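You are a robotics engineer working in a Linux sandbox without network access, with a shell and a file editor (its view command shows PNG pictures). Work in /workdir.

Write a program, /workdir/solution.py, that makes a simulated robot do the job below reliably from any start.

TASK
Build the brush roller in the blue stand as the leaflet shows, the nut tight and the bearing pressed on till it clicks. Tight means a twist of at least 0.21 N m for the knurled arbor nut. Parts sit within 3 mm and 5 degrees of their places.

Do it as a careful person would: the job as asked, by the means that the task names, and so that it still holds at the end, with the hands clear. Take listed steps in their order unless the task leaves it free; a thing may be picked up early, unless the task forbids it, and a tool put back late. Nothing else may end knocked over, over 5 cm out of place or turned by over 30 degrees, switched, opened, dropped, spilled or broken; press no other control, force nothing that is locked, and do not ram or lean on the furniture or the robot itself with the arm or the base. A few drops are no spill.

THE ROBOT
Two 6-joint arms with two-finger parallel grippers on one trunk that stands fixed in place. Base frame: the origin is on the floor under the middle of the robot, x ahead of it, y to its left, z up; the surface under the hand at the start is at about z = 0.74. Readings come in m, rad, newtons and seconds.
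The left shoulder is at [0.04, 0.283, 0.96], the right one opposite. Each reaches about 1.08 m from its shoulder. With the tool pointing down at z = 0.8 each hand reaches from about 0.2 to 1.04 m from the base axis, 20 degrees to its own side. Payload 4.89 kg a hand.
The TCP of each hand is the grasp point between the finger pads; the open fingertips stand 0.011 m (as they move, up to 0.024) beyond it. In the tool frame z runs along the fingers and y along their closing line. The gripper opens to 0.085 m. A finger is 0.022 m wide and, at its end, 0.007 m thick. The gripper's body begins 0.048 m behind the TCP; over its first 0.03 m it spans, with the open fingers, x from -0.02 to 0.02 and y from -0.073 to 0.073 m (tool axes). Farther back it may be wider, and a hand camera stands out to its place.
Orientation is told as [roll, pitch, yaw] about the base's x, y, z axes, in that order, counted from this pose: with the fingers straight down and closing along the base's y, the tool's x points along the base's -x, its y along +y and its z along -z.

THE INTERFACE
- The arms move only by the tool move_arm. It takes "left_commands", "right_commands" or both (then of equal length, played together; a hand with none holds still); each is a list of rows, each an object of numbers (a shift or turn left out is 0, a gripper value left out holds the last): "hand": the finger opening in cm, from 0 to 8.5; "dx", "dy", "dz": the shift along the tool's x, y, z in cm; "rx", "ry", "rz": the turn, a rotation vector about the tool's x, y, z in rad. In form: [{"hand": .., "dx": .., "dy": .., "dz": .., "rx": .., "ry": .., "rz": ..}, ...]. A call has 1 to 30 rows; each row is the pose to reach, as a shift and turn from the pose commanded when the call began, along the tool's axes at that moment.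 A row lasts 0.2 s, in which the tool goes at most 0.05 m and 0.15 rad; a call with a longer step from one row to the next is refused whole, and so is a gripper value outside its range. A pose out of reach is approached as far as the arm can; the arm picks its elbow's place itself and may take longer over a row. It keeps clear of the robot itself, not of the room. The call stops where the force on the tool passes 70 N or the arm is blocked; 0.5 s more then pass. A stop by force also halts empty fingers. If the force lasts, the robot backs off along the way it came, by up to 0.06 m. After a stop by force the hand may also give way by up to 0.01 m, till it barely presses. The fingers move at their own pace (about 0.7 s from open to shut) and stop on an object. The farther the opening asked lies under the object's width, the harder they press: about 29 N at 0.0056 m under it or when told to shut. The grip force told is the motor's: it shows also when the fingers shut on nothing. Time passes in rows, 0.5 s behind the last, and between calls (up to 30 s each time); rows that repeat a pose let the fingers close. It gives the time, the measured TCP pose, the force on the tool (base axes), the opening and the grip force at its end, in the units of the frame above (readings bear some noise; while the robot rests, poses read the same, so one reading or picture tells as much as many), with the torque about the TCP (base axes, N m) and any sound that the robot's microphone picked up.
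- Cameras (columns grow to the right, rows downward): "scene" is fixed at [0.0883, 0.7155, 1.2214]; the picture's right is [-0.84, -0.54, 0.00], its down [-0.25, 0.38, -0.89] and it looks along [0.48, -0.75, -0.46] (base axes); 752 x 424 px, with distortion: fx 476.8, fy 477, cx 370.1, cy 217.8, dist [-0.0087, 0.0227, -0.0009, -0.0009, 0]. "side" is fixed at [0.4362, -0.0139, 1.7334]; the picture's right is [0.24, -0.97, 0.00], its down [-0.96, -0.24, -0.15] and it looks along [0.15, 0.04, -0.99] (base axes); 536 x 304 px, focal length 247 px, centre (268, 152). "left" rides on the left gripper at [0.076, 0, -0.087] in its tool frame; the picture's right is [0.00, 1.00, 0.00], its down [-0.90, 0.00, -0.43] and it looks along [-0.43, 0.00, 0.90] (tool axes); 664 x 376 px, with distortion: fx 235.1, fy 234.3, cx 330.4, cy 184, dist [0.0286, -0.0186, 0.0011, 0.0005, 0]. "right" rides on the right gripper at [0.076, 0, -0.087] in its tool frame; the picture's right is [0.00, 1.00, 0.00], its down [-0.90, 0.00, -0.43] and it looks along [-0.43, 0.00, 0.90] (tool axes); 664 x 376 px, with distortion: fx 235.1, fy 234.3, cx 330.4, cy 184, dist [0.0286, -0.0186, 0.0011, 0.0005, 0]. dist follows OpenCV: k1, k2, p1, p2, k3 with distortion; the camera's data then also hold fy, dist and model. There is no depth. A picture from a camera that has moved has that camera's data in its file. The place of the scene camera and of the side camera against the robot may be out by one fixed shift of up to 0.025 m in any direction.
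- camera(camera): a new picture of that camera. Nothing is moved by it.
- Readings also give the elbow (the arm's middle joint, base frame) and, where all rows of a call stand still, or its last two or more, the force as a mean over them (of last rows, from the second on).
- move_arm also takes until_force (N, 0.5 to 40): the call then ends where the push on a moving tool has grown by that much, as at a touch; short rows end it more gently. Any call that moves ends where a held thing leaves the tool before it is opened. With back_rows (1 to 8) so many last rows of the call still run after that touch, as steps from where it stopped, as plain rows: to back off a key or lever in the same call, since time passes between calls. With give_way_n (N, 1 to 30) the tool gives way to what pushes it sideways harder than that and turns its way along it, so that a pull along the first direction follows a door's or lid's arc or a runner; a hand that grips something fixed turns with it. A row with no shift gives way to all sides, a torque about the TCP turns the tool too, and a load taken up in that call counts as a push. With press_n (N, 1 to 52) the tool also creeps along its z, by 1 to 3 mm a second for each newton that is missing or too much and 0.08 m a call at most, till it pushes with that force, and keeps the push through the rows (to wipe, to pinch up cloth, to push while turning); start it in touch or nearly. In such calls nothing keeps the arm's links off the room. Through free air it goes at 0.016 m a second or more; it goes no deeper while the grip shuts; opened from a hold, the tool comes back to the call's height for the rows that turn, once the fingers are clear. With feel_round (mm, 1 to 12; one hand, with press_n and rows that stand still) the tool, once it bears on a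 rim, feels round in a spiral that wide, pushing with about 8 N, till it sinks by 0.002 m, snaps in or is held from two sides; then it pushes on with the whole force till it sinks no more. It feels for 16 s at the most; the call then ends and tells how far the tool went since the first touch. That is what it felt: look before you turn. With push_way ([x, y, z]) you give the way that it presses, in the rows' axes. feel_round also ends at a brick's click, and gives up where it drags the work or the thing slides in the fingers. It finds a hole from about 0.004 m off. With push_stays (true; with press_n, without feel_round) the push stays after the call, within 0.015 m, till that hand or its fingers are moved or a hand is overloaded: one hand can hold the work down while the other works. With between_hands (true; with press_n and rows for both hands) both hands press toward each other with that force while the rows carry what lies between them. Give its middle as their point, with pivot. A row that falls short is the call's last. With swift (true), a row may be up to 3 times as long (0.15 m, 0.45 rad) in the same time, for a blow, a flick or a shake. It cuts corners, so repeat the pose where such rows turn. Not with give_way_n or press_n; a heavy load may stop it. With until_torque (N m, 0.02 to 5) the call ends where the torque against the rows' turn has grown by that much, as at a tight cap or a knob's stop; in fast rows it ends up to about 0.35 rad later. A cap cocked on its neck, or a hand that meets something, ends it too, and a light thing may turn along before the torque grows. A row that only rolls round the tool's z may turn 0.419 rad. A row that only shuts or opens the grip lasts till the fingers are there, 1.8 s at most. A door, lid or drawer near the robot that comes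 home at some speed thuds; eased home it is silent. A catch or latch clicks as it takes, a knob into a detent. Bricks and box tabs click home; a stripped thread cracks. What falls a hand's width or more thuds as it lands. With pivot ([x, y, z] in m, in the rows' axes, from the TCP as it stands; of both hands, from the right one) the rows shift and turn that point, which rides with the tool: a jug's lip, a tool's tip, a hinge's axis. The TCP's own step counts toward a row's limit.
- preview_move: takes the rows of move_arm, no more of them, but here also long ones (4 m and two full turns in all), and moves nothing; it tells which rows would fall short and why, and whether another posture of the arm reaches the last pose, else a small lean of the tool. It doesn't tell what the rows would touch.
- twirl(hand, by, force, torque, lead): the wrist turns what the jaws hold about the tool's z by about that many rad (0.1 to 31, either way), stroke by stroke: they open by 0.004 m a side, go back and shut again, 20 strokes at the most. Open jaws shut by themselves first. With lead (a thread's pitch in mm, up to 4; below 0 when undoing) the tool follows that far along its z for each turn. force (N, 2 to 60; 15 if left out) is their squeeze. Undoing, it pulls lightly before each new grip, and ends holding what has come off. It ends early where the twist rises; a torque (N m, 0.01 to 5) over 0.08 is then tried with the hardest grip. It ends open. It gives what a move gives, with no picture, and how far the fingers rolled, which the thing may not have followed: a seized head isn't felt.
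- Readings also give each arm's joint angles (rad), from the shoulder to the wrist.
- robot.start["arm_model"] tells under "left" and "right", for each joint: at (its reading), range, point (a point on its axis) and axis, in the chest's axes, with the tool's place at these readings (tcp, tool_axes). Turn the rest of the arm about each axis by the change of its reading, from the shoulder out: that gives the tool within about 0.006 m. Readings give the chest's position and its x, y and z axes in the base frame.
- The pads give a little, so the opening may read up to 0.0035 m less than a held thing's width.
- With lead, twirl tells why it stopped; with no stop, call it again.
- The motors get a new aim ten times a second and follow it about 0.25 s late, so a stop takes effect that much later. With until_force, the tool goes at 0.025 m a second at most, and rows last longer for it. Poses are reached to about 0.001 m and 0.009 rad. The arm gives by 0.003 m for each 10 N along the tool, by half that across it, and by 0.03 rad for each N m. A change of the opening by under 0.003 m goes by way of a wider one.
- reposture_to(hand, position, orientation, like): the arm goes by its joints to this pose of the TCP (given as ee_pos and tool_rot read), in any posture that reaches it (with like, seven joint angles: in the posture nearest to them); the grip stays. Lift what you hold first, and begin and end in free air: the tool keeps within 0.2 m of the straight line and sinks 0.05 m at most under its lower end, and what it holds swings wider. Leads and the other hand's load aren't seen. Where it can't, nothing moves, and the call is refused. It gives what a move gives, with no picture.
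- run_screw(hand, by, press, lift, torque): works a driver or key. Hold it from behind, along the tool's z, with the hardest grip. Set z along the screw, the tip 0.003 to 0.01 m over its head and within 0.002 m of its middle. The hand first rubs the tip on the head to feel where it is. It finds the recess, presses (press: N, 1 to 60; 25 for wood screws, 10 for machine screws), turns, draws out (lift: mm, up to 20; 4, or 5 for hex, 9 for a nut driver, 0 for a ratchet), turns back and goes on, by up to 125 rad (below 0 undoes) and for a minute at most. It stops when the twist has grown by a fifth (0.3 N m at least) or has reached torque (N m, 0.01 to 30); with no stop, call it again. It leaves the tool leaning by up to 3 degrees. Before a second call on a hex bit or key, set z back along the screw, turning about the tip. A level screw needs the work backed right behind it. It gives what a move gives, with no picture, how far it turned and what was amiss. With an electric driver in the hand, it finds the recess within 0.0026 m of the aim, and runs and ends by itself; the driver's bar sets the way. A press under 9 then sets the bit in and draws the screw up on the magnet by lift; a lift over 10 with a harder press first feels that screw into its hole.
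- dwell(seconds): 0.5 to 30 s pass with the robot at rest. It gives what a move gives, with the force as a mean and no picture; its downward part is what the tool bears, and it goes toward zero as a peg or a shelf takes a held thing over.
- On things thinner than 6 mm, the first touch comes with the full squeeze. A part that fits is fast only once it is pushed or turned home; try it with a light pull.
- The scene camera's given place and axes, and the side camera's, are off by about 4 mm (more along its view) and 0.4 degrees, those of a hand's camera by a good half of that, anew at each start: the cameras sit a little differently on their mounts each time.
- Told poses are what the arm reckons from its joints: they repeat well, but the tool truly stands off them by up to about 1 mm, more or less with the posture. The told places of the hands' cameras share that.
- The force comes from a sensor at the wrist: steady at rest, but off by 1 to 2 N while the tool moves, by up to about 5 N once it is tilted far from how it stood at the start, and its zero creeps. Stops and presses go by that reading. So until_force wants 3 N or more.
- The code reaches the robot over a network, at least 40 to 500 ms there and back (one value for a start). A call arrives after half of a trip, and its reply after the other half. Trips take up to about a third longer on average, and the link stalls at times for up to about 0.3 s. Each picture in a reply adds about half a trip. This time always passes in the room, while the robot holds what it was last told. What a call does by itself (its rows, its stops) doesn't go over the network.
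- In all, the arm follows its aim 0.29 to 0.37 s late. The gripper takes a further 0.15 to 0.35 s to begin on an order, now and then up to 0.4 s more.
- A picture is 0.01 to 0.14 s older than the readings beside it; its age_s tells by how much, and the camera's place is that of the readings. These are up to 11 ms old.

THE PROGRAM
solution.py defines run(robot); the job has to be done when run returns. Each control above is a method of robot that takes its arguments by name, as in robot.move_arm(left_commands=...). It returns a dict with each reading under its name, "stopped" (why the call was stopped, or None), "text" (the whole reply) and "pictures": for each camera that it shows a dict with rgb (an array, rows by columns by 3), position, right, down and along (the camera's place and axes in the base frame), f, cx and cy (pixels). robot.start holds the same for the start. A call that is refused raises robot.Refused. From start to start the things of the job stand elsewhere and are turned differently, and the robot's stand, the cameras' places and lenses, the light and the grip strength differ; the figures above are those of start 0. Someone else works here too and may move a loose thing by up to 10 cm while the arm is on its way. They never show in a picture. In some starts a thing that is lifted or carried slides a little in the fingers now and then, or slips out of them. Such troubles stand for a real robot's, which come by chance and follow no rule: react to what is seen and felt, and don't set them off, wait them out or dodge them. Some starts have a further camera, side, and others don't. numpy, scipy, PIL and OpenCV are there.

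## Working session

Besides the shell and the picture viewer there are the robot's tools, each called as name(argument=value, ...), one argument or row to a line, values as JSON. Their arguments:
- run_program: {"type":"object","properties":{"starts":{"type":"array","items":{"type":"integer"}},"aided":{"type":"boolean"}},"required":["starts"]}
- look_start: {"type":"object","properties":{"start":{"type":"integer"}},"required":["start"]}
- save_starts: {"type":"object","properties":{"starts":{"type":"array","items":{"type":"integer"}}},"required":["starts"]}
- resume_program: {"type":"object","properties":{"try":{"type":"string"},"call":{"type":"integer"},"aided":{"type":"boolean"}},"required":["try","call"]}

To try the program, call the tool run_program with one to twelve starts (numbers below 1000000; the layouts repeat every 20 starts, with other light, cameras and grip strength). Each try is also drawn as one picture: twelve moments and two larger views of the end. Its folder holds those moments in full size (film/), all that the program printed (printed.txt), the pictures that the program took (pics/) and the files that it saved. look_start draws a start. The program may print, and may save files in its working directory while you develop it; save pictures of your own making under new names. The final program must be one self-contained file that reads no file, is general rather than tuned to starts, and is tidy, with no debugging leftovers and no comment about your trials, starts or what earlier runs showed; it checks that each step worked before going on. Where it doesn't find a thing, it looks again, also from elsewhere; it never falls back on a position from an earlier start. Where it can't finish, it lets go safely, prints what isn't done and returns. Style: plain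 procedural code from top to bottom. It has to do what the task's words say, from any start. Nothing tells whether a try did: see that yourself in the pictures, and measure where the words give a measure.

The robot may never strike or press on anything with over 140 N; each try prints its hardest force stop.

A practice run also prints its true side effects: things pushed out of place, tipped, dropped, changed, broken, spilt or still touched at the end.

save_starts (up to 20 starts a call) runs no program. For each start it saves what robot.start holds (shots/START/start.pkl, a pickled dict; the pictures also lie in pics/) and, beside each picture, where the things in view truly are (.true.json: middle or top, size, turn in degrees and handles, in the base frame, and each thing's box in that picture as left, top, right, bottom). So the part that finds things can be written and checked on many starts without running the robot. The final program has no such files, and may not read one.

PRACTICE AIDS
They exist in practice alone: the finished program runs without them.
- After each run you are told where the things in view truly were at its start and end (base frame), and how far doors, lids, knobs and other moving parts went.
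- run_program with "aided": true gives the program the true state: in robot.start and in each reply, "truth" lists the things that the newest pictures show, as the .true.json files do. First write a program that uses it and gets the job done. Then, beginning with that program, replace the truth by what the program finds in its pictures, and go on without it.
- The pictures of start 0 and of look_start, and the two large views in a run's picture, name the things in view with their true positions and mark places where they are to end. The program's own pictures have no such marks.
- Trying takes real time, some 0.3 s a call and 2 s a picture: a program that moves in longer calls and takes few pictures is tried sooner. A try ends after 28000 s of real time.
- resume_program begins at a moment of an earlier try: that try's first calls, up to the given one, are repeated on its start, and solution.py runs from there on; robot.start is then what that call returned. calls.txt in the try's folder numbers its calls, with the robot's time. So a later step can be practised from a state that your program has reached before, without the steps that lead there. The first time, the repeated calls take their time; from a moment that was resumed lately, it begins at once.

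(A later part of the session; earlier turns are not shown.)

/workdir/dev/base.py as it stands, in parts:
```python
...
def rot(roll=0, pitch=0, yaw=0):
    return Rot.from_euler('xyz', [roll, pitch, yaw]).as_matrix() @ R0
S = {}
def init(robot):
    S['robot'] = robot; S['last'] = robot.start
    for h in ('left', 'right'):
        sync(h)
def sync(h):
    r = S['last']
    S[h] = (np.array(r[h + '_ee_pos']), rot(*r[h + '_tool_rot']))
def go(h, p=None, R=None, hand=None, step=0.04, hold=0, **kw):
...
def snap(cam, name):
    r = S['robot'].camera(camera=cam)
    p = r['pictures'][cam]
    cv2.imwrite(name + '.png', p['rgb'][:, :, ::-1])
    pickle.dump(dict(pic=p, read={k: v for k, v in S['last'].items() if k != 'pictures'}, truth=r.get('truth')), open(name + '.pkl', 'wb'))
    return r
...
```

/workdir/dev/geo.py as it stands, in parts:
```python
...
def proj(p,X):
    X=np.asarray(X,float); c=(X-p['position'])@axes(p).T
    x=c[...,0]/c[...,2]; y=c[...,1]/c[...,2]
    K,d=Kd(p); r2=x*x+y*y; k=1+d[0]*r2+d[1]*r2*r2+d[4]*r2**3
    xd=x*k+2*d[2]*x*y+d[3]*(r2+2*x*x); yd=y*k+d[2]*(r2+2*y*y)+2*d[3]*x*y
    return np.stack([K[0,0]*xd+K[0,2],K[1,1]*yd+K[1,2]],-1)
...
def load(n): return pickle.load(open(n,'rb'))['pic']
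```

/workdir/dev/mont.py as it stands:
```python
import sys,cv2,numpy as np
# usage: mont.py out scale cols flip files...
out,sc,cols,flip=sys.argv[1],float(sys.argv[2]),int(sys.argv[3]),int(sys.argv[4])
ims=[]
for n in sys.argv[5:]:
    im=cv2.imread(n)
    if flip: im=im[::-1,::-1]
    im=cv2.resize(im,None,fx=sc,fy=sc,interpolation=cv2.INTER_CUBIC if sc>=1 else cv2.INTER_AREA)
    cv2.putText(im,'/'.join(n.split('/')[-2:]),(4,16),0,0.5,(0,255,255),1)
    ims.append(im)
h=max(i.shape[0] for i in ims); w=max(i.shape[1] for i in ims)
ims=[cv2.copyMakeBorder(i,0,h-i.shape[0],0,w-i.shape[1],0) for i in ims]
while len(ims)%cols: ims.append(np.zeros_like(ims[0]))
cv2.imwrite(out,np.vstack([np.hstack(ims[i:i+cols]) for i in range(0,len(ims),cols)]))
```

```bash
cd /workdir; cat dev/base.py > solution.py; cat >> solution.py <<'EOF'
def turn(h, a):
    while abs(a) > 1e-6:
        b = float(np.clip(a, -2.8, 2.8)); a -= b
        n = int(np.ceil(abs(b) / 0.4))
        S['last'] = S['robot'].move_arm(**{h + '_commands': [dict(rz=-b * i / n) for i in range(1, n + 1)]})
        S[h] = (S[h][0], Rot.from_rotvec([0, 0, b]).as_matrix() @ S[h][1])
def run(robot):
    init(robot)
    T = robot.start['truth']
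    arb = np.array([t for t in T if t['name'] == 'arbor'][0]['centre'])
    st = arb + [-0.07, -0.16, 0]
    side = dict(left=0.3, right=-0.2)
    for x in (0.74, 0.48):
        for h in ('left', 'right'):
            go(h, [x, side[h], 1.06], rot(), step=0.05); r = snap(h, 'sv_%s_%d' % (h, x * 100))
    print(r.keys())
    park = dict(left=[0.45, 0.5, 1.06], right=[0.45, -0.4, 1.06])
    go('right', park['right'], step=0.05)
    for h, s in (('left', 1), ('right', -1)):
        if h == 'left':
            go(h, [arb[0], arb[1], 0.98], step=0.05); snap(h, 'arb_0')
        go(h, [st[0], st[1], 0.98], step=0.05); snap(h, 'cal_%s_0' % h)
        go(h, [st[0], st[1], 0.83], step=0.05); snap(h, 'cal_%s_1' % h)
        turn(h, -s * 2.6); snap(h, 'cal_%s_2' % h)
        go(h, [st[0], st[1], 0.98], step=0.05); snap(h, 'cal_%s_3' % h)
        turn(h, s * 2.6); sync(h)
        for k, t in enumerate(T):
            if t['name'] in (('arbor flange', 'spacer ring') if h == 'left' else ('knurled arbor nut', 'ball bearing', 'steel wheel brush')):
                c = np.array(t['centre'])
                if min(np.linalg.norm((c - arb)[:2]), np.linalg.norm((c - [0.07, 0, 0] - arb)[:2])) < 0.12: continue
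                go(h, [c[0], c[1], 0.98], rot(), step=0.05)
                go(h, [c[0], c[1], 0.83], step=0.05); snap(h, 'part_%d' % k)
                go(h, [c[0], c[1], 0.98], step=0.05)
        go(h, park[h], step=0.05)
EOF
```

```text
(no output)
```

run_program(
  starts=[9,13,22,32,39,7],
  aided=true,
)

```text
start 9: the program ran to its end; ended at 78 s after 59 calls; force stops 0; side effects: none; picture: runs/012_start9/film.png
truly, at the start (base frame, m): arbor middle [0.72, 0.21, 0.839], turned -78.0 degrees; arbor flange middle [0.627, 0.292, 0.745], turned 161.0 degrees; steel wheel brush middle [0.54, -0.266, 0.75], turned 65.0 degrees; spacer ring middle [0.818, 0.056, 0.745], turned -158.0 degrees; brass wheel brush middle [0.498, 0.09, 0.75], turned 120.0 degrees; spacer ring middle [0.584, 0.226, 0.745], turned 75.0 degrees; nylon wheel brush middle [0.793, -0.113, 0.75], turned -86.0 degrees; arbor flange middle [0.866, 0.338, 0.745], turned 128.0 degrees; knurled arbor nut middle [0.647, -0.178, 0.747], turned 124.0 degrees; ball bearing middle [0.726, -0.034, 0.745], turned -156.0 degrees
truly, at the end (base frame, m): arbor middle [0.72, 0.21, 0.839], turned -78.0 degrees; arbor flange middle [0.627, 0.292, 0.745], turned 161.0 degrees; steel wheel brush middle [0.54, -0.266, 0.75], turned 65.0 degrees; spacer ring middle [0.818, 0.056, 0.745], turned -158.0 degrees; brass wheel brush middle [0.498, 0.09, 0.75], turned 120.0 degrees; spacer ring middle [0.584, 0.226, 0.745], turned 75.0 degrees; nylon wheel brush middle [0.793, -0.113, 0.75], turned -86.0 degrees; arbor flange middle [0.866, 0.338, 0.745], turned 128.0 degrees; knurled arbor nut middle [0.647, -0.178, 0.747], turned 124.0 degrees; ball bearing middle [0.726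, -0.034, 0.745], turned -156.0 degrees
dict_keys(['stopped', 'text', 'taken', 'truth', 'pictures'])

start 13: the program ran to its end; ended at 88 s after 59 calls; force stops 0; side effects: none; picture: runs/012_start13/film.png
truly, at the start (base frame, m): arbor middle [0.72, 0.26, 0.839], turned -78.0 degrees; arbor flange middle [0.501, 0.236, 0.745], turned -13.0 degrees; steel wheel brush middle [0.839, -0.059, 0.75], turned 136.0 degrees; spacer ring middle [0.571, 0.088, 0.745], turned -179.0 degrees; brass wheel brush middle [0.728, -0.057, 0.75], turned -156.0 degrees; spacer ring middle [0.674, 0.499, 0.745], turned 168.0 degrees; nylon wheel brush middle [0.699, -0.223, 0.75], turned 144.0 degrees; arbor flange middle [0.605, 0.319, 0.745], turned -55.0 degrees; knurled arbor nut middle [0.808, 0.091, 0.747], turned -57.0 degrees; ball bearing middle [0.613, 0.003, 0.745], turned -101.0 degrees
truly, at the end (base frame, m): arbor middle [0.72, 0.26, 0.839], turned -78.0 degrees; arbor flange middle [0.501, 0.236, 0.745], turned -13.0 degrees; steel wheel brush middle [0.839, -0.059, 0.75], turned 136.0 degrees; spacer ring middle [0.571, 0.088, 0.745], turned -179.0 degrees; brass wheel brush middle [0.728, -0.057, 0.75], turned -156.0 degrees; spacer ring middle [0.674, 0.499, 0.745], turned 168.0 degrees; nylon wheel brush middle [0.699, -0.223, 0.75], turned 144.0 degrees; arbor flange middle [0.605, 0.319, 0.745], turned -55.0 degrees; knurled arbor nut middle [0.808, 0.091, 0.747], turned -57.0 degrees; ball bearing middle [0.613, 0.003, 0.745], turned -101.0 degrees
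dict_keys(['stopped', 'text', 'taken', 'truth', 'pictures'])

start 22: the program ran to its end; ended at 94 s after 55 calls; force stops 0; side effects: none; picture: runs/012_start22/film.png
truly, at the start (base frame, m): arbor middle [0.72, 0.26, 0.839], turned -78.0 degrees; arbor flange middle [0.751, 0.037, 0.745], turned -100.0 degrees; steel wheel brush middle [0.733, -0.201, 0.75], turned 20.0 degrees; spacer ring middle [0.821, 0.497, 0.745], turned -85.0 degrees; brass wheel brush middle [0.589, -0.031, 0.75], turned 21.0 degrees; spacer ring middle [0.811, 0.177, 0.745], turned -129.0 degrees; nylon wheel brush middle [0.625, -0.251, 0.75], turned 110.0 degrees; arbor flange middle [0.501, 0.017, 0.745], turned -65.0 degrees; knurled arbor nut middle [0.763, -0.108, 0.747], turned -54.0 degrees; ball bearing middle [0.52, -0.126, 0.745], turned -136.0 degrees
truly, at the end (base frame, m): arbor middle [0.72, 0.26, 0.839], turned -78.0 degrees; arbor flange middle [0.751, 0.037, 0.745], turned -100.0 degrees; steel wheel brush middle [0.733, -0.201, 0.75], turned 20.0 degrees; spacer ring middle [0.821, 0.497, 0.745], turned -85.0 degrees; brass wheel brush middle [0.589, -0.031, 0.75], turned 21.0 degrees; spacer ring middle [0.811, 0.177, 0.745], turned -129.0 degrees; nylon wheel brush middle [0.625, -0.251, 0.75], turned 110.0 degrees; arbor flange middle [0.501, 0.017, 0.745], turned -65.0 degrees; knurled arbor nut middle [0.763, -0.108, 0.747], turned -54.0 degrees; ball bearing middle [0.52, -0.126, 0.745], turned -136.0 degrees
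dict_keys(['stopped', 'text', 'taken', 'truth', 'pictures'])

start 32: the program ran to its end; ended at 70 s after 51 calls; force stops 0; side effects: none; picture: runs/012_start32/film.png
truly, at the start (base frame, m): arbor middle [0.72, 0.11, 0.839], turned -78.0 degrees; arbor flange middle [0.565, 0.184, 0.745], turned 164.0 degrees; steel wheel brush middle [0.696, -0.313, 0.75], turned -97.0 degrees; spacer ring middle [0.841, 0.041, 0.745], turned 70.0 degrees; brass wheel brush middle [0.796, -0.141, 0.75], turned -98.0 degrees; spacer ring middle [0.715, 0.295, 0.745], turned -86.0 degrees; nylon wheel brush middle [0.501, -0.381, 0.75], turned 74.0 degrees; arbor flange middle [0.797, 0.183, 0.745], turned 131.0 degrees; knurled arbor nut middle [0.86, -0.335, 0.747], turned 75.0 degrees; ball bearing middle [0.504, -0.125, 0.745], turned 169.0 degrees
truly, at the end (base frame, m): arbor middle [0.72, 0.11, 0.839], turned -78.0 degrees; arbor flange middle [0.565, 0.184, 0.745], turned 164.0 degrees; steel wheel brush middle [0.696, -0.313, 0.75], turned -97.0 degrees; spacer ring middle [0.841, 0.041, 0.745], turned 70.0 degrees; brass wheel brush middle [0.796, -0.141, 0.75], turned -98.0 degrees; spacer ring middle [0.715, 0.295, 0.745], turned -86.0 degrees; nylon wheel brush middle [0.501, -0.381, 0.75], turned 74.0 degrees; arbor flange middle [0.797, 0.183, 0.745], turned 131.0 degrees; knurled arbor nut middle [0.86, -0.335, 0.747], turned 75.0 degrees; ball bearing middle [0.504, -0.125, 0.745], turned 169.0 degrees
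dict_keys(['stopped', 'text', 'taken', 'truth', 'pictures'])

start 39: the program ran to its end; ended at 70 s after 55 calls; force stops 0; side effects: none; picture: runs/012_start39/film.png
truly, at the start (base frame, m): arbor middle [0.67, 0.31, 0.839], turned -78.0 degrees; arbor flange middle [0.498, 0.48, 0.745], turned -168.0 degrees; steel wheel brush middle [0.75, -0.063, 0.75], turned 99.0 degrees; spacer ring middle [0.658, 0.4, 0.745], turned 58.0 degrees; brass wheel brush middle [0.462, -0.224, 0.75], turned 92.0 degrees; spacer ring middle [0.603, 0.52, 0.745], turned -78.0 degrees; nylon wheel brush middle [0.754, 0.156, 0.75], turned 131.0 degrees; arbor flange middle [0.512, 0.214, 0.745], turned 82.0 degrees; knurled arbor nut middle [0.556, -0.307, 0.747], turned 31.0 degrees; ball bearing middle [0.594, 0.017, 0.745], turned 38.0 degrees
truly, at the end (base frame, m): arbor middle [0.67, 0.31, 0.839], turned -78.0 degrees; arbor flange middle [0.498, 0.48, 0.745], turned -168.0 degrees; steel wheel brush middle [0.75, -0.063, 0.75], turned 99.0 degrees; spacer ring middle [0.658, 0.4, 0.745], turned 58.0 degrees; brass wheel brush middle [0.462, -0.224, 0.75], turned 92.0 degrees; spacer ring middle [0.603, 0.52, 0.745], turned -78.0 degrees; nylon wheel brush middle [0.754, 0.156, 0.75], turned 131.0 degrees; arbor flange middle [0.512, 0.214, 0.745], turned 82.0 degrees; knurled arbor nut middle [0.556, -0.307, 0.747], turned 31.0 degrees; ball bearing middle [0.594, 0.017, 0.745], turned 38.0 degrees
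dict_keys(['stopped', 'text', 'taken', 'truth', 'pictures'])

start 7: the program ran to its end; ended at 67 s after 51 calls; force stops 0; side effects: none; picture: runs/012_start7/film.png
truly, at the start (base frame, m): arbor middle [0.72, 0.26, 0.839], turned -78.0 degrees; arbor flange middle [0.61, 0.384, 0.745], turned 100.0 degrees; steel wheel brush middle [0.728, 0.092, 0.75], turned 52.0 degrees; spacer ring middle [0.73, 0.434, 0.745], turned -63.0 degrees; brass wheel brush middle [0.822, 0.005, 0.75], turned 18.0 degrees; spacer ring middle [0.823, 0.292, 0.745], turned 35.0 degrees; nylon wheel brush middle [0.592, -0.069, 0.75], turned -70.0 degrees; arbor flange middle [0.826, 0.206, 0.745], turned 119.0 degrees; knurled arbor nut middle [0.69, -0.143, 0.747], turned 53.0 degrees; ball bearing middle [0.663, -0.285, 0.745], turned 27.0 degrees
truly, at the end (base frame, m): arbor middle [0.72, 0.26, 0.839], turned -78.0 degrees; arbor flange middle [0.61, 0.384, 0.745], turned 100.0 degrees; steel wheel brush middle [0.728, 0.092, 0.75], turned 52.0 degrees; spacer ring middle [0.73, 0.434, 0.745], turned -63.0 degrees; brass wheel brush middle [0.822, 0.005, 0.75], turned 18.0 degrees; spacer ring middle [0.823, 0.292, 0.745], turned 35.0 degrees; nylon wheel brush middle [0.592, -0.069, 0.75], turned -70.0 degrees; arbor flange middle [0.826, 0.206, 0.745], turned 119.0 degrees; knurled arbor nut middle [0.69, -0.143, 0.747], turned 53.0 degrees; ball bearing middle [0.663, -0.285, 0.745], turned 27.0 degrees
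dict_keys(['stopped', 'text', 'taken', 'truth', 'pictures'])
```

```bash
cd /workdir; ls runs; ls runs/011*/ runs/011*/pics | head -70 | tr '\n' ' '
```

```text
002_start1
003_start6
004_start6
005_start6
006_start6
007_start6
008_start6
009_start6
010_start6
012_start13
012_start22
012_start32
012_start39
012_start7
012_start9ls: cannot access 'runs/011*/': No such file or directory
ls: cannot access 'runs/011*/pics': No such file or directory
```

```bash
cd /workdir/runs; ls 012_start32/pics | head -14 | tr '\n' ' '; python3 ../dev/mont.py ../pics/a.png 0.72 4 1 012_start32/sv_left_74.png 012_start32/sv_right_74.png 012_start32/sv_left_48.png 012_start32/sv_right_48.png 012_start32/arb_0.png 012_start32/cal_left_1.png 012_start32/cal_right_2.png 012_start32/cal_right_3.png 012_start39/sv_left_74.png 012_start39/sv_right_74.png 012_start22/sv_right_74.png 012_start22/cal_right_2.png
```

```text
000_left.json 000_left.png 000_right.json 000_right.png 000_scene.json 000_scene.png 000_side.json 000_side.png 002_left.json 002_left.png 004_right.json 004_right.png 007_left.json 007_left.png 
```

View /workdir/pics/a.png

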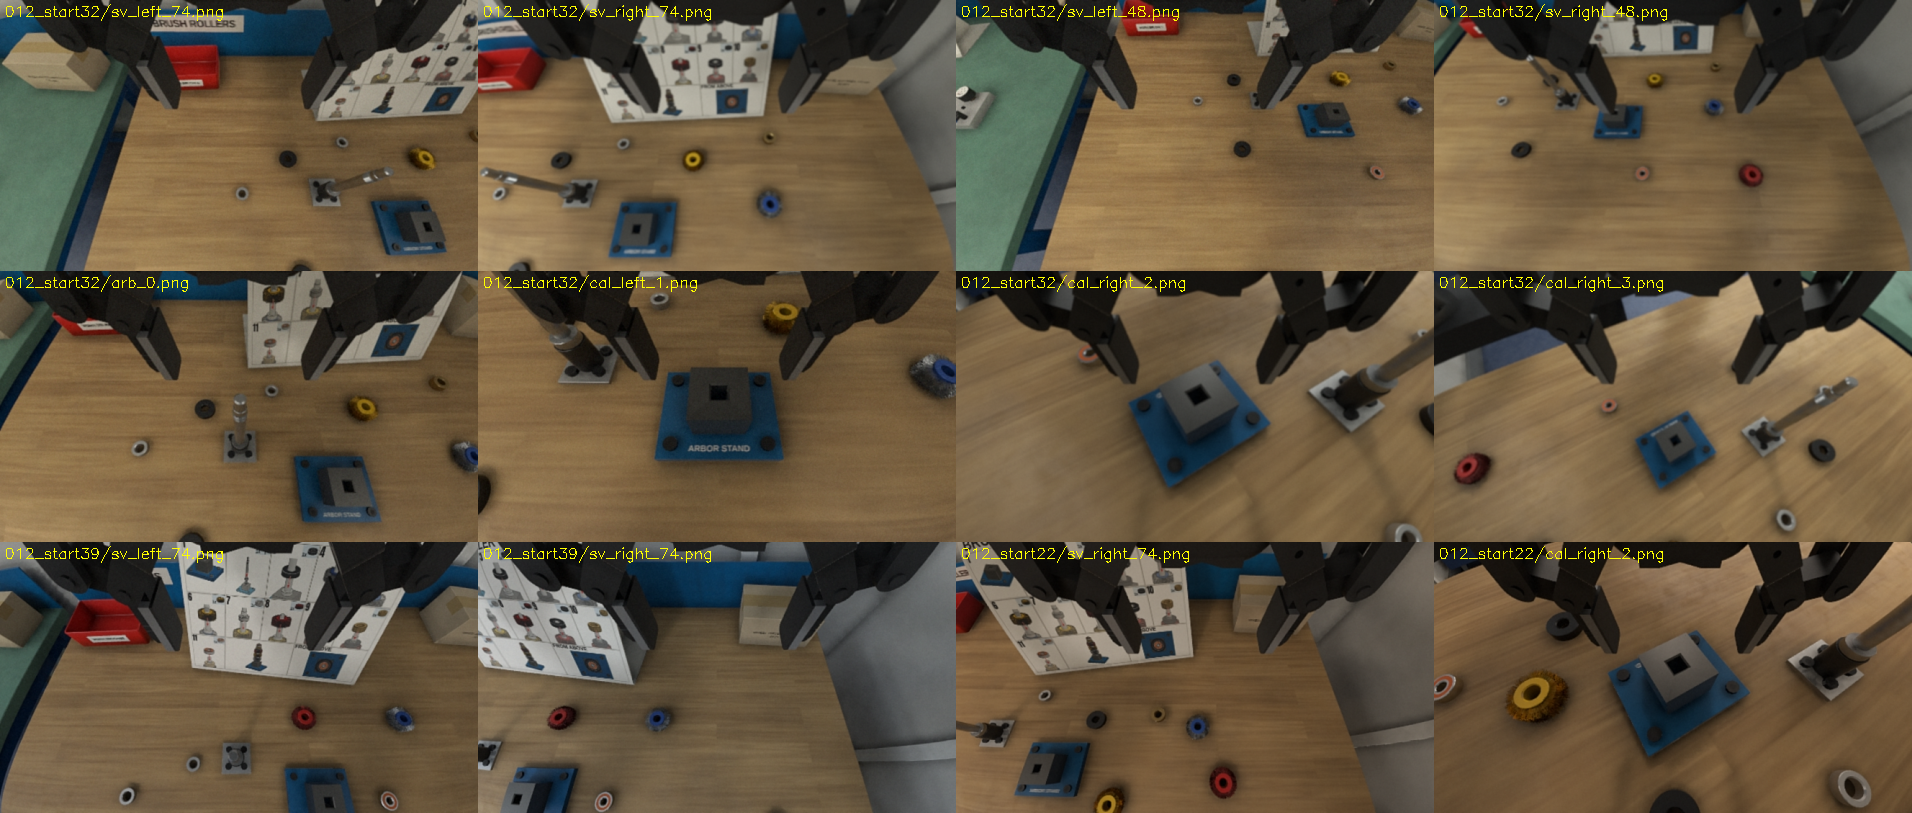

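```bash
cd /workdir; cat > dev/v0.py <<'EOF'
import cv2
import numpy as np
from scipy.optimize import least_squares
from scipy.spatial.transform import Rotation

DOWN = np.diag([-1.0, 1.0, -1.0])
UP = np.array([0.0, 0.0, 1.0])
TABLE = 0.74
PLATE = (0.050, 0.060, 0.012)
BLOCK = (0.025, 0.025, 0.050)
SOCKET = (0.0083, 0.0083, 0.050)
SHAPES = {
    'flange': dict(radius=0.021, height=0.0107, circles=(0.0207, 0.0088), wall=True),
    'spacer': dict(radius=0.014, height=0.0107, circles=(0.0137, 0.0085), wall=True),
    'brush': dict(radius=0.0275, height=0.021, circles=(0.016, 0.0085), wall=False),
    'nut': dict(radius=0.0165, height=0.014, circles=(0.0163, 0.0087), wall=True),
    'bearing': dict(radius=0.016, height=0.010, circles=(0.0158, 0.0135, 0.009, 0.0062), wall=False),
}

def turned(roll=0.0, pitch=0.0, yaw=0.0):
    return Rotation.from_euler('xyz', [roll, pitch, yaw]).as_matrix()

def remount(view, mount):
    axes = Rotation.from_rotvec(mount[3:]).as_matrix() @ view['told axes']
    return dict(view, axes=axes, eye=view['told eye'] + mount[:3] @ view['told axes'])

def make_view(picture, mount=np.zeros(6)):
    rgb = cv2.GaussianBlur(picture['rgb'].astype(np.float32), (0, 0), 0.6)
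    view = {'rgb': rgb, 'told eye': np.array(picture['position'], float),
            'told axes': np.array([picture['right'], picture['down'], picture['along']], float),
            'across': cv2.Scharr(rgb, cv2.CV_32F, 1, 0) / 32, 'downward': cv2.Scharr(rgb, cv2.CV_32F, 0, 1) / 32,
            'focal': np.array([picture['f'], picture.get('fy', picture['f'])]),
            'centre': np.array([picture['cx'], picture['cy']]), 'dist': picture.get('dist', np.zeros(5))}
    return remount(view, mount)

def project(view, points):
    local = (points - view['eye']) @ view['axes'].T
    depth = np.maximum(local[..., 2], 1e-3)
    x, y = local[..., 0] / depth, local[..., 1] / depth
    k1, k2, p1, p2, k3 = view['dist']
    r2 = np.minimum(x * x + y * y, 3.0)
    gain = 1 + r2 * (k1 + r2 * (k2 + r2 * k3))
    bent = np.stack([x * gain + 2 * p1 * x * y + p2 * (r2 + 2 * x * x), y * gain + 2 * p2 * x * y + p1 * (r2 + 2 * y * y)], -1)
    return bent * view['focal'] + view['centre']

def sample(image, pixels):
    flat = np.clip(pixels, -9, 9999).reshape(-1, 2).astype(np.float32)
    padded = np.pad(flat, ((0, -len(flat) % 1024), (0, 0))).reshape(-1, 1024, 2)
    values = cv2.remap(image, padded, None, cv2.INTER_LINEAR)
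    return values.reshape(-1, 3)[:len(flat)].reshape(*pixels.shape[:-1], 3)

def edge_points(view, lines):
    pixels = project(view, lines)
    step = np.diff(pixels, axis=-2)
    normal = step[..., ::-1] * [1, -1] / (np.linalg.norm(step, axis=-1, keepdims=True) + 1e-9)
    return (pixels[..., 1:, :] + pixels[..., :-1, :]) / 2, normal

def contrast(view, middle, normal):
    change = sample(view['across'], middle) * normal[..., :1] + sample(view['downward'], middle) * normal[..., 1:]
    return np.linalg.norm(change.mean(-2), axis=-1)

def arc(radius, z, middle=0.0, span=2 * np.pi, pieces=12):
    angle = middle + span * ((np.arange(pieces)[:, None] + np.linspace(0, 1, 5)) / pieces - 0.5)
    return np.stack([radius * np.cos(angle), radius * np.sin(angle), np.full_like(angle, z)], -1)

def straight(a, b, pieces):
    share = (np.arange(pieces)[:, None] + np.linspace(0, 1, 5)) / pieces
    return np.array(a) + share[..., None] * (np.array(b) - np.array(a))

def ring_outline(shape, eye):
    bearing = np.arctan2(eye[1], eye[0])
    lines = [arc(radius, 0.0, bearing) for radius in shape['circles']]
    if shape['wall'] and np.hypot(eye[0], eye[1]) > 2 * shape['radius']:
        lines.append(arc(shape['circles'][0], -shape['height'] + 0.0004, bearing, 2.0, 4))
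    return np.concatenate(lines)

def stand_outline(eye):
    lines = []
    for (hx, hy, top), foot, pieces in ((PLATE, 0.0, 8), (BLOCK, None, 5), (SOCKET, None, 2)):
        corners = np.array([[hx, hy], [-hx, hy], [-hx, -hy], [hx, -hy]])
        for a, b in zip(corners, np.roll(corners, 1, 0)):
            facing = (eye[:2] - (a + b) / 2) @ (a + b) > 0
            z = foot if facing and foot is not None else top
            side = straight([*(a + 0.05 * (b - a)), z], [*(b + 0.05 * (a - b)), z], pieces)
            if foot is not None:
                sight = side[:, 2, None] + np.linspace(0, 1, 80)[:, None] * (eye - side[:, 2, None])
                side = side[~(np.abs(sight) < np.add(BLOCK, 0.004)).all(-1).any(-1)]
            lines.append(side)
    return np.concatenate(lines)

def fit(view, outline, place, frame, reach, step, rounds=3):
    lines = outline(frame.T @ (view['eye'] - place))
    reach, step, best = np.array(reach, float), np.array(step, float), np.zeros(6)
    for _ in range(rounds):
        spans = [np.arange(-round(r / s), round(r / s) + 1) * s if r else [0.0] for r, s in zip(reach, step)]
        trials = best + np.stack(np.meshgrid(*spans, indexing='ij'), -1).reshape(-1, 6)
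        frames = frame @ Rotation.from_rotvec(trials[:, 3:]).as_matrix()
        places = place + trials[:, :3] @ frame.T
        points = (lines.reshape(-1, 3) @ frames.transpose(0, 2, 1) + places[:, None]).reshape(-1, *lines.shape)
        scores = np.sqrt(contrast(view, *edge_points(view, points))).mean(-1)
        k = scores.argmax()
        best, reach, step = trials[k], step * (reach > 0), step / 3
    return places[k], frames[k], scores[k]
EOF
cat > dev/t_cal.py <<'EOF'
import sys,pickle,time; sys.path.insert(0,'dev')
import v0
from v0 import *
np.set_printoptions(precision=2,suppress=True,linewidth=160)
def calibrate(views, place, frame, dims=False):
    poses=[fit(v,stand_outline,place,frame,[.006,.006,0,0,0,.03],[.001,.001,1,1,1,.015],2)[:2] for v in views]
    yaw0=np.arctan2(frame[1,0],frame[0,0])
    x=np.r_[np.zeros(6),place[:2],yaw0]
    prior=np.array([.0025]*3+[.004]*3)
    for reach in (3.0,2.0,1.5):
        seen=[]
        for v,(p,R) in zip(views,poses):
            v=remount(v,x[:6]); lines=stand_outline(R.T@(v['eye']-p))
            mid,n=edge_points(v,p+lines@R.T)
            sh=np.linspace(-reach,reach,41)
            c=contrast(v,mid+sh[:,None,None,None]*n,n)
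            k=c.argmax(0); ok=(k>0)&(k<40)&(c.max(0)>1.5)
            seen.append((v,lines[ok],(mid.mean(1)+sh[k,None]*n.mean(1))[ok],n.mean(1)[ok]))
        def miss(x):
            out=[x[:6]/prior*0.5]
            for v,l,t,n in seen:
                out.append(((project(remount(v,x[:6]),np.r_[x[6:8],place[2]]+l[:,2]@turned(yaw=x[8]).T)-t)*n).sum(1))
            return np.concatenate(out)
        r=least_squares(miss,x,loss='cauchy',f_scale=0.5,x_scale=0.001); x=r.x
        poses=[(np.r_[x[6:8],place[2]],turned(yaw=x[8]))]*len(views)
    if dims:
        res=r.fun[6:]; L=np.concatenate([s[1][:,2] for s in seen])
        m=np.abs(L[:,:2]).max(1)
        for nm,sel in (('plate top x',(abs(abs(L[:,0])-PLATE[0])<1e-6)&(L[:,2]>0.005)),('plate top y',(abs(abs(L[:,1])-PLATE[1])<1e-6)&(L[:,2]>0.005)),('foot',L[:,2]<0.005),('block',(m<0.026)&(m>.02)),('socket',m<.01)):
            print('    ',nm,sel.sum(),np.round(np.median(res[sel]),2),np.round(res[sel].std(),2),end=';')
        print()
    return x,np.median(np.abs(r.fun[6:]))
if __name__=='__main__':
  out={}
  for s in (9,13,22,32,39,7):
    d=f'runs/012_start{s}/'
    T=pickle.load(open(d+'arb_0.pkl','rb'))['truth']
    arb=np.array([t for t in T if t['name']=='arbor'][0]['centre']); st=np.r_[arb[:2]+[-.07,-.16],0.74]
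    for h in ('left','right'):
        V=[make_view(pickle.load(open(d+f'cal_{h}_{i}.pkl','rb'))['pic']) for i in range(4)]
        t=time.time(); x,m=calibrate(V,st+[.002,-.002,0],np.eye(3),True)
        print(s,h,x[:6]*1000,'err',(x[6:8]-st[:2])*1000,np.degrees(x[8]).round(2),round(m,2),round(time.time()-t,2))
        x2,m=calibrate(V[1:3],st+[.002,-.002,0],np.eye(3)); print('      low',x2[:6]*1000,'err',(x2[6:8]-st[:2])*1000)
        out[s,h]=x
  pickle.dump(out,open('dev/mounts.pkl','wb'))
EOF
python3 dev/t_cal.py
```

```text
     plate top x 20 0.66 0.39;     plate top y 64 -0.03 0.23;     foot 32 0.23 0.4;     block 46 -0.91 0.47;     socket 21 0.22 0.59;
9 left [-0.16 -0.78  3.39  9.24 -2.8  -1.08] err [0.94 0.35] -0.03 0.35 0.31
      low [ 4.62  1.12  3.2  -1.1  20.88  0.61] err [1.23 0.4 ]
     plate top x 20 0.3 0.25;     plate top y 64 -0.02 0.12;     foot 28 0.25 0.52;     block 47 -0.98 0.44;     socket 28 0.29 0.68;
9 right [-1.21 -2.74 -2.89  4.42 -2.63 -1.12] err [ 0.29 -0.14] -0.19 0.23 0.25
      low [ 3.47 -1.57 -2.38 -3.03 20.79  0.64] err [ 0.12 -0.32]
     plate top x 20 0.25 0.47;     plate top y 64 0.07 0.19;     foot 32 -0.01 0.39;     block 41 -0.94 0.4;     socket 24 0.14 0.48;
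13 left [-2.07 -1.47  4.65  6.59 -1.79 -1.  ] err [0.16 0.57] -0.05 0.27 0.24
      low [ -1.38   5.41   4.45 -29.51   1.25   0.32] err [0.24 0.68]
     plate top x 20 0.65 0.31;     plate top y 64 0.02 0.16;     foot 32 0.13 0.26;     block 49 -0.98 0.44;     socket 26 0.25 0.63;
13 right [ 0.39 -2.61  0.25  5.64 -4.11 -0.92] err [ 0.29 -0.18] -0.08 0.26 0.23
      low [ 2.78 -1.43  0.55 -1.63  7.86  1.11] err [ 0.21 -0.35]
     plate top x 20 0.47 0.26;     plate top y 64 0.06 0.26;     foot 32 0.12 0.31;     block 49 -0.9 0.35;     socket 23 0.37 0.66;
22 left [-1.46 -0.71 -0.38  0.85 -7.03 -1.15] err [-0.08 -0.03] -0.01 0.36 0.23
      low [ 3.61  0.06 -0.56 -2.51 17.68  0.7 ] err [0.15 0.08]
     plate top x 20 0.18 0.4;     plate top y 64 0.05 0.19;     foot 24 0.22 0.25;     block 53 -0.91 0.35;     socket 28 0.32 0.77;
22 right [ 1.3  -1.37 -2.04  3.83 -6.78 -0.46] err [ 0.04 -0.28] 0.1 0.33 0.28
      low [ 5.72 -1.25 -2.07 -2.66 16.04  0.66] err [ 0.83 -0.68]
     plate top x 20 0.81 0.28;     plate top y 64 0.05 0.18;     foot 32 0.21 0.43;     block 39 -0.8 0.47;     socket 20 0.14 0.72;
32 left [ 1.21 -2.65  1.72  5.43  0.1   0.22] err [0.52 0.89] 0.03 0.3 0.24
      low [ -2.87  -1.92   2.25  -0.25 -20.71  -0.64] err [0.14 1.11]
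     plate top x 20 0.53 0.25;     plate top y 64 0.07 0.2;     foot 32 0.09 0.2;     block 42 -1.01 0.39;     socket 24 0.3 0.58;
32 right [ 1.1   0.09 -1.85  7.69 -0.78 -0.16] err [-0.53  0.57] -0.32 0.24 0.23
      low [ 4.92  1.   -1.16  1.06 18.42  0.62] err [-0.71  0.34]
     plate top x 20 0.34 0.27;     plate top y 64 0.03 0.16;     foot 32 0.2 0.42;     block 47 -0.72 0.38;     socket 23 0.13 0.75;
39 left [ 2.28 -2.44  3.07  4.91 -3.82 -0.65] err [0.36 0.46] 0.14 0.23 0.24
      low [ -2.14   1.43   3.44 -16.25 -26.72  -0.55] err [0.64 0.55]
     plate top x 18 0.4 0.18;     plate top y 64 -0.0 0.46;     foot 32 0.25 0.26;     block 48 -0.8 0.54;     socket 21 0.16 0.75;
39 right [ 0.39 -3.88  2.9   4.68 -0.57 -0.1 ] err [0.1  0.62] 0.23 0.37 0.26
      low [ -0.2    2.61  -1.58 -22.53  -3.36  -1.01] err [0.28 2.58]
     plate top x 19 0.22 0.31;     plate top y 64 0.03 0.18;     foot 17 0.18 0.37;     block 48 -0.83 0.46;     socket 24 0.72 0.58;
7 left [ 0.25  3.29 -3.07 -2.85 -6.53 -0.93] err [0.27 0.21] 0.16 0.25 0.23
      low [ -3.22   2.57  -2.9    0.45 -23.85  -0.57] err [0.04 0.33]
     plate top x 19 0.26 0.49;     plate top y 64 0.04 0.17;     foot 32 0.11 0.4;     block 43 -1.05 0.47;     socket 25 0.12 0.73;
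7 right [-0.54 -0.7   1.22  7.67 -5.15 -1.08] err [ 1.04 -0.44] 0.28 0.24 0.24
      low [ 4.38  0.09  1.72  1.09 20.    0.61] err [ 0.8 -0.7]
```

```bash
cd /workdir; cat > dev/t_dims.py <<'EOF'
import sys,pickle,time; sys.path.insert(0,'dev')
import v0
from v0 import *
np.set_printoptions(precision=2,suppress=True,linewidth=160)
sets=[]
for s in (9,13,22,32,39,7):
    d=f'runs/012_start{s}/'
    T=pickle.load(open(d+'arb_0.pkl','rb'))['truth']
    arb=np.array([t for t in T if t['name']=='arbor'][0]['centre']); st=np.r_[arb[:2]+[-.07,-.16],0.74]
    for h in ('left','right'):
        sets.append(([make_view(pickle.load(open(d+f'cal_{h}_{i}.pkl','rb'))['pic']) for i in range(4)],st))
dims=np.array([.05,.06,.012,.026,.026,.05,.0083,0,0])
X=np.array([np.r_[np.zeros(6),st[:2],0] for V,st in sets])
prior=np.array([.002]*3+[.004]*3)
first=True
for it in range(4):
    v0.PLATE=tuple(dims[:3]); v0.BLOCK=tuple(dims[3:6]); v0.SOCKET=(dims[6],dims[6],dims[5]); d0=dims.copy()
    seen=[]
    for (V,st),x in zip(sets,X):
        ss=[]
        for v in V:
            v=remount(v,x[:6]); p=np.r_[x[6:8],0.74]; R=turned(yaw=x[8])
            if it==0: p,R,_=fit(v,stand_outline,p,R,[.006,.006,.004,0,0,0],[.001,.001,.002,1,1,1],2)
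            lines=stand_outline(R.T@(v['eye']-p)); mid,n=edge_points(v,p+lines@R.T+0); mid=mid+dims[7:9]
            sh=np.linspace(-2,2,41); c=contrast(v,mid+sh[:,None,None,None]*n,n); k=c.argmax(0); ok=(k>0)&(k<40)&(c.max(0)>1.5)
            L=lines[ok,2]; m=np.abs(L[:,:2]).max(1); cls=np.where(m>0.04,0,np.where(m>0.015,1,2))
            ss.append((v,L,cls,(mid.mean(1)+sh[k,None]*n.mean(1))[ok],n.mean(1)[ok]))
        seen.append(ss)
    def miss(z,raw=False):
        dm=z[:9]; sc=np.array([dm[:3]/d0[:3],dm[3:6]/d0[3:6],[dm[6]/d0[6],dm[6]/d0[6],dm[5]/d0[5]]]); out=[]
        out.append([(dm[5]-0.05)*1e4])
        for ss,x in zip(seen,z[9:].reshape(-1,9)):
            out.append(x[:6]/prior*0.6)
            for v,L,cls,t,n in ss:
                r=((project(remount(v,x[:6]),np.r_[x[6:8],0.74]+(L*sc[cls])@turned(yaw=x[8]).T)+dm[7:9]-t)*n).sum(1)
                out.append(r/(1+(r/0.5)**2)**0.25)
        return np.concatenate(out)
    r=least_squares(miss,np.r_[dims,X.ravel()],x_scale='jac',max_nfev=12); dims=r.x[:9]; X=r.x[9:].reshape(-1,9)
    print(dims[:7]*1000,dims[7:],np.median(np.abs(r.fun)))
for x,(V,st) in zip(X,sets): print(x[:6]*1000,(x[6:8]-st[:2])*1000,np.degrees(x[8]).round(2))
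EOF
python3 dev/t_dims.py
```

```text
[49.48 59.93 12.47 26.25 26.33 49.98  8.03] [-0.92 -0.99] 0.16945784859417343
[49.48 59.95 12.57 26.28 26.36 49.98  7.93] [-0.93 -1.06] 0.18431639726389706
[49.49 59.96 12.62 26.29 26.37 49.98  7.86] [-0.93 -1.11] 0.18630341852698576
[49.49 59.96 12.64 26.3  26.38 49.97  7.81] [-0.94 -1.12] 0.18658570260226243
[-0.37  0.1   3.18  3.72  0.21 -0.05] [0.73 0.21] 0.01
[-0.99 -1.87 -3.1  -2.06  1.37  0.47] [ 0.42 -0.06] -0.12
[-2.34 -0.88  4.41  2.07  0.96 -0.33] [-0.09  0.47] 0.06
[ 0.71 -1.79  0.06  0.04  0.05  0.3 ] [ 0.15 -0.07] -0.06
[-1.35  0.46 -0.72 -6.07 -2.77 -1.68] [-0.2  -0.07] -0.1
[ 2.09 -1.86 -2.58  1.76 -0.02  0.55] [ 0.64 -0.26] 0.06
[ 0.74 -2.    1.51  1.23  2.18  1.26] [0.31 0.81] 0.1
[ 1.29  0.52 -1.87  3.52  2.96  1.86] [-0.64  0.68] -0.23
[ 2.01 -1.28  2.9  -1.94 -1.18  0.15] [0.27 0.39] 0.25
[ 0.39 -2.22  2.99 -3.69  2.8   1.51] [-0.17  0.63] 0.3
[ 0.96  1.1  -4.06  0.57 -1.   -0.28] [0.27 0.46] 0.13
[-0.11  0.07  1.17  2.34 -0.52 -0.25] [ 0.7  -0.32] 0.25
```

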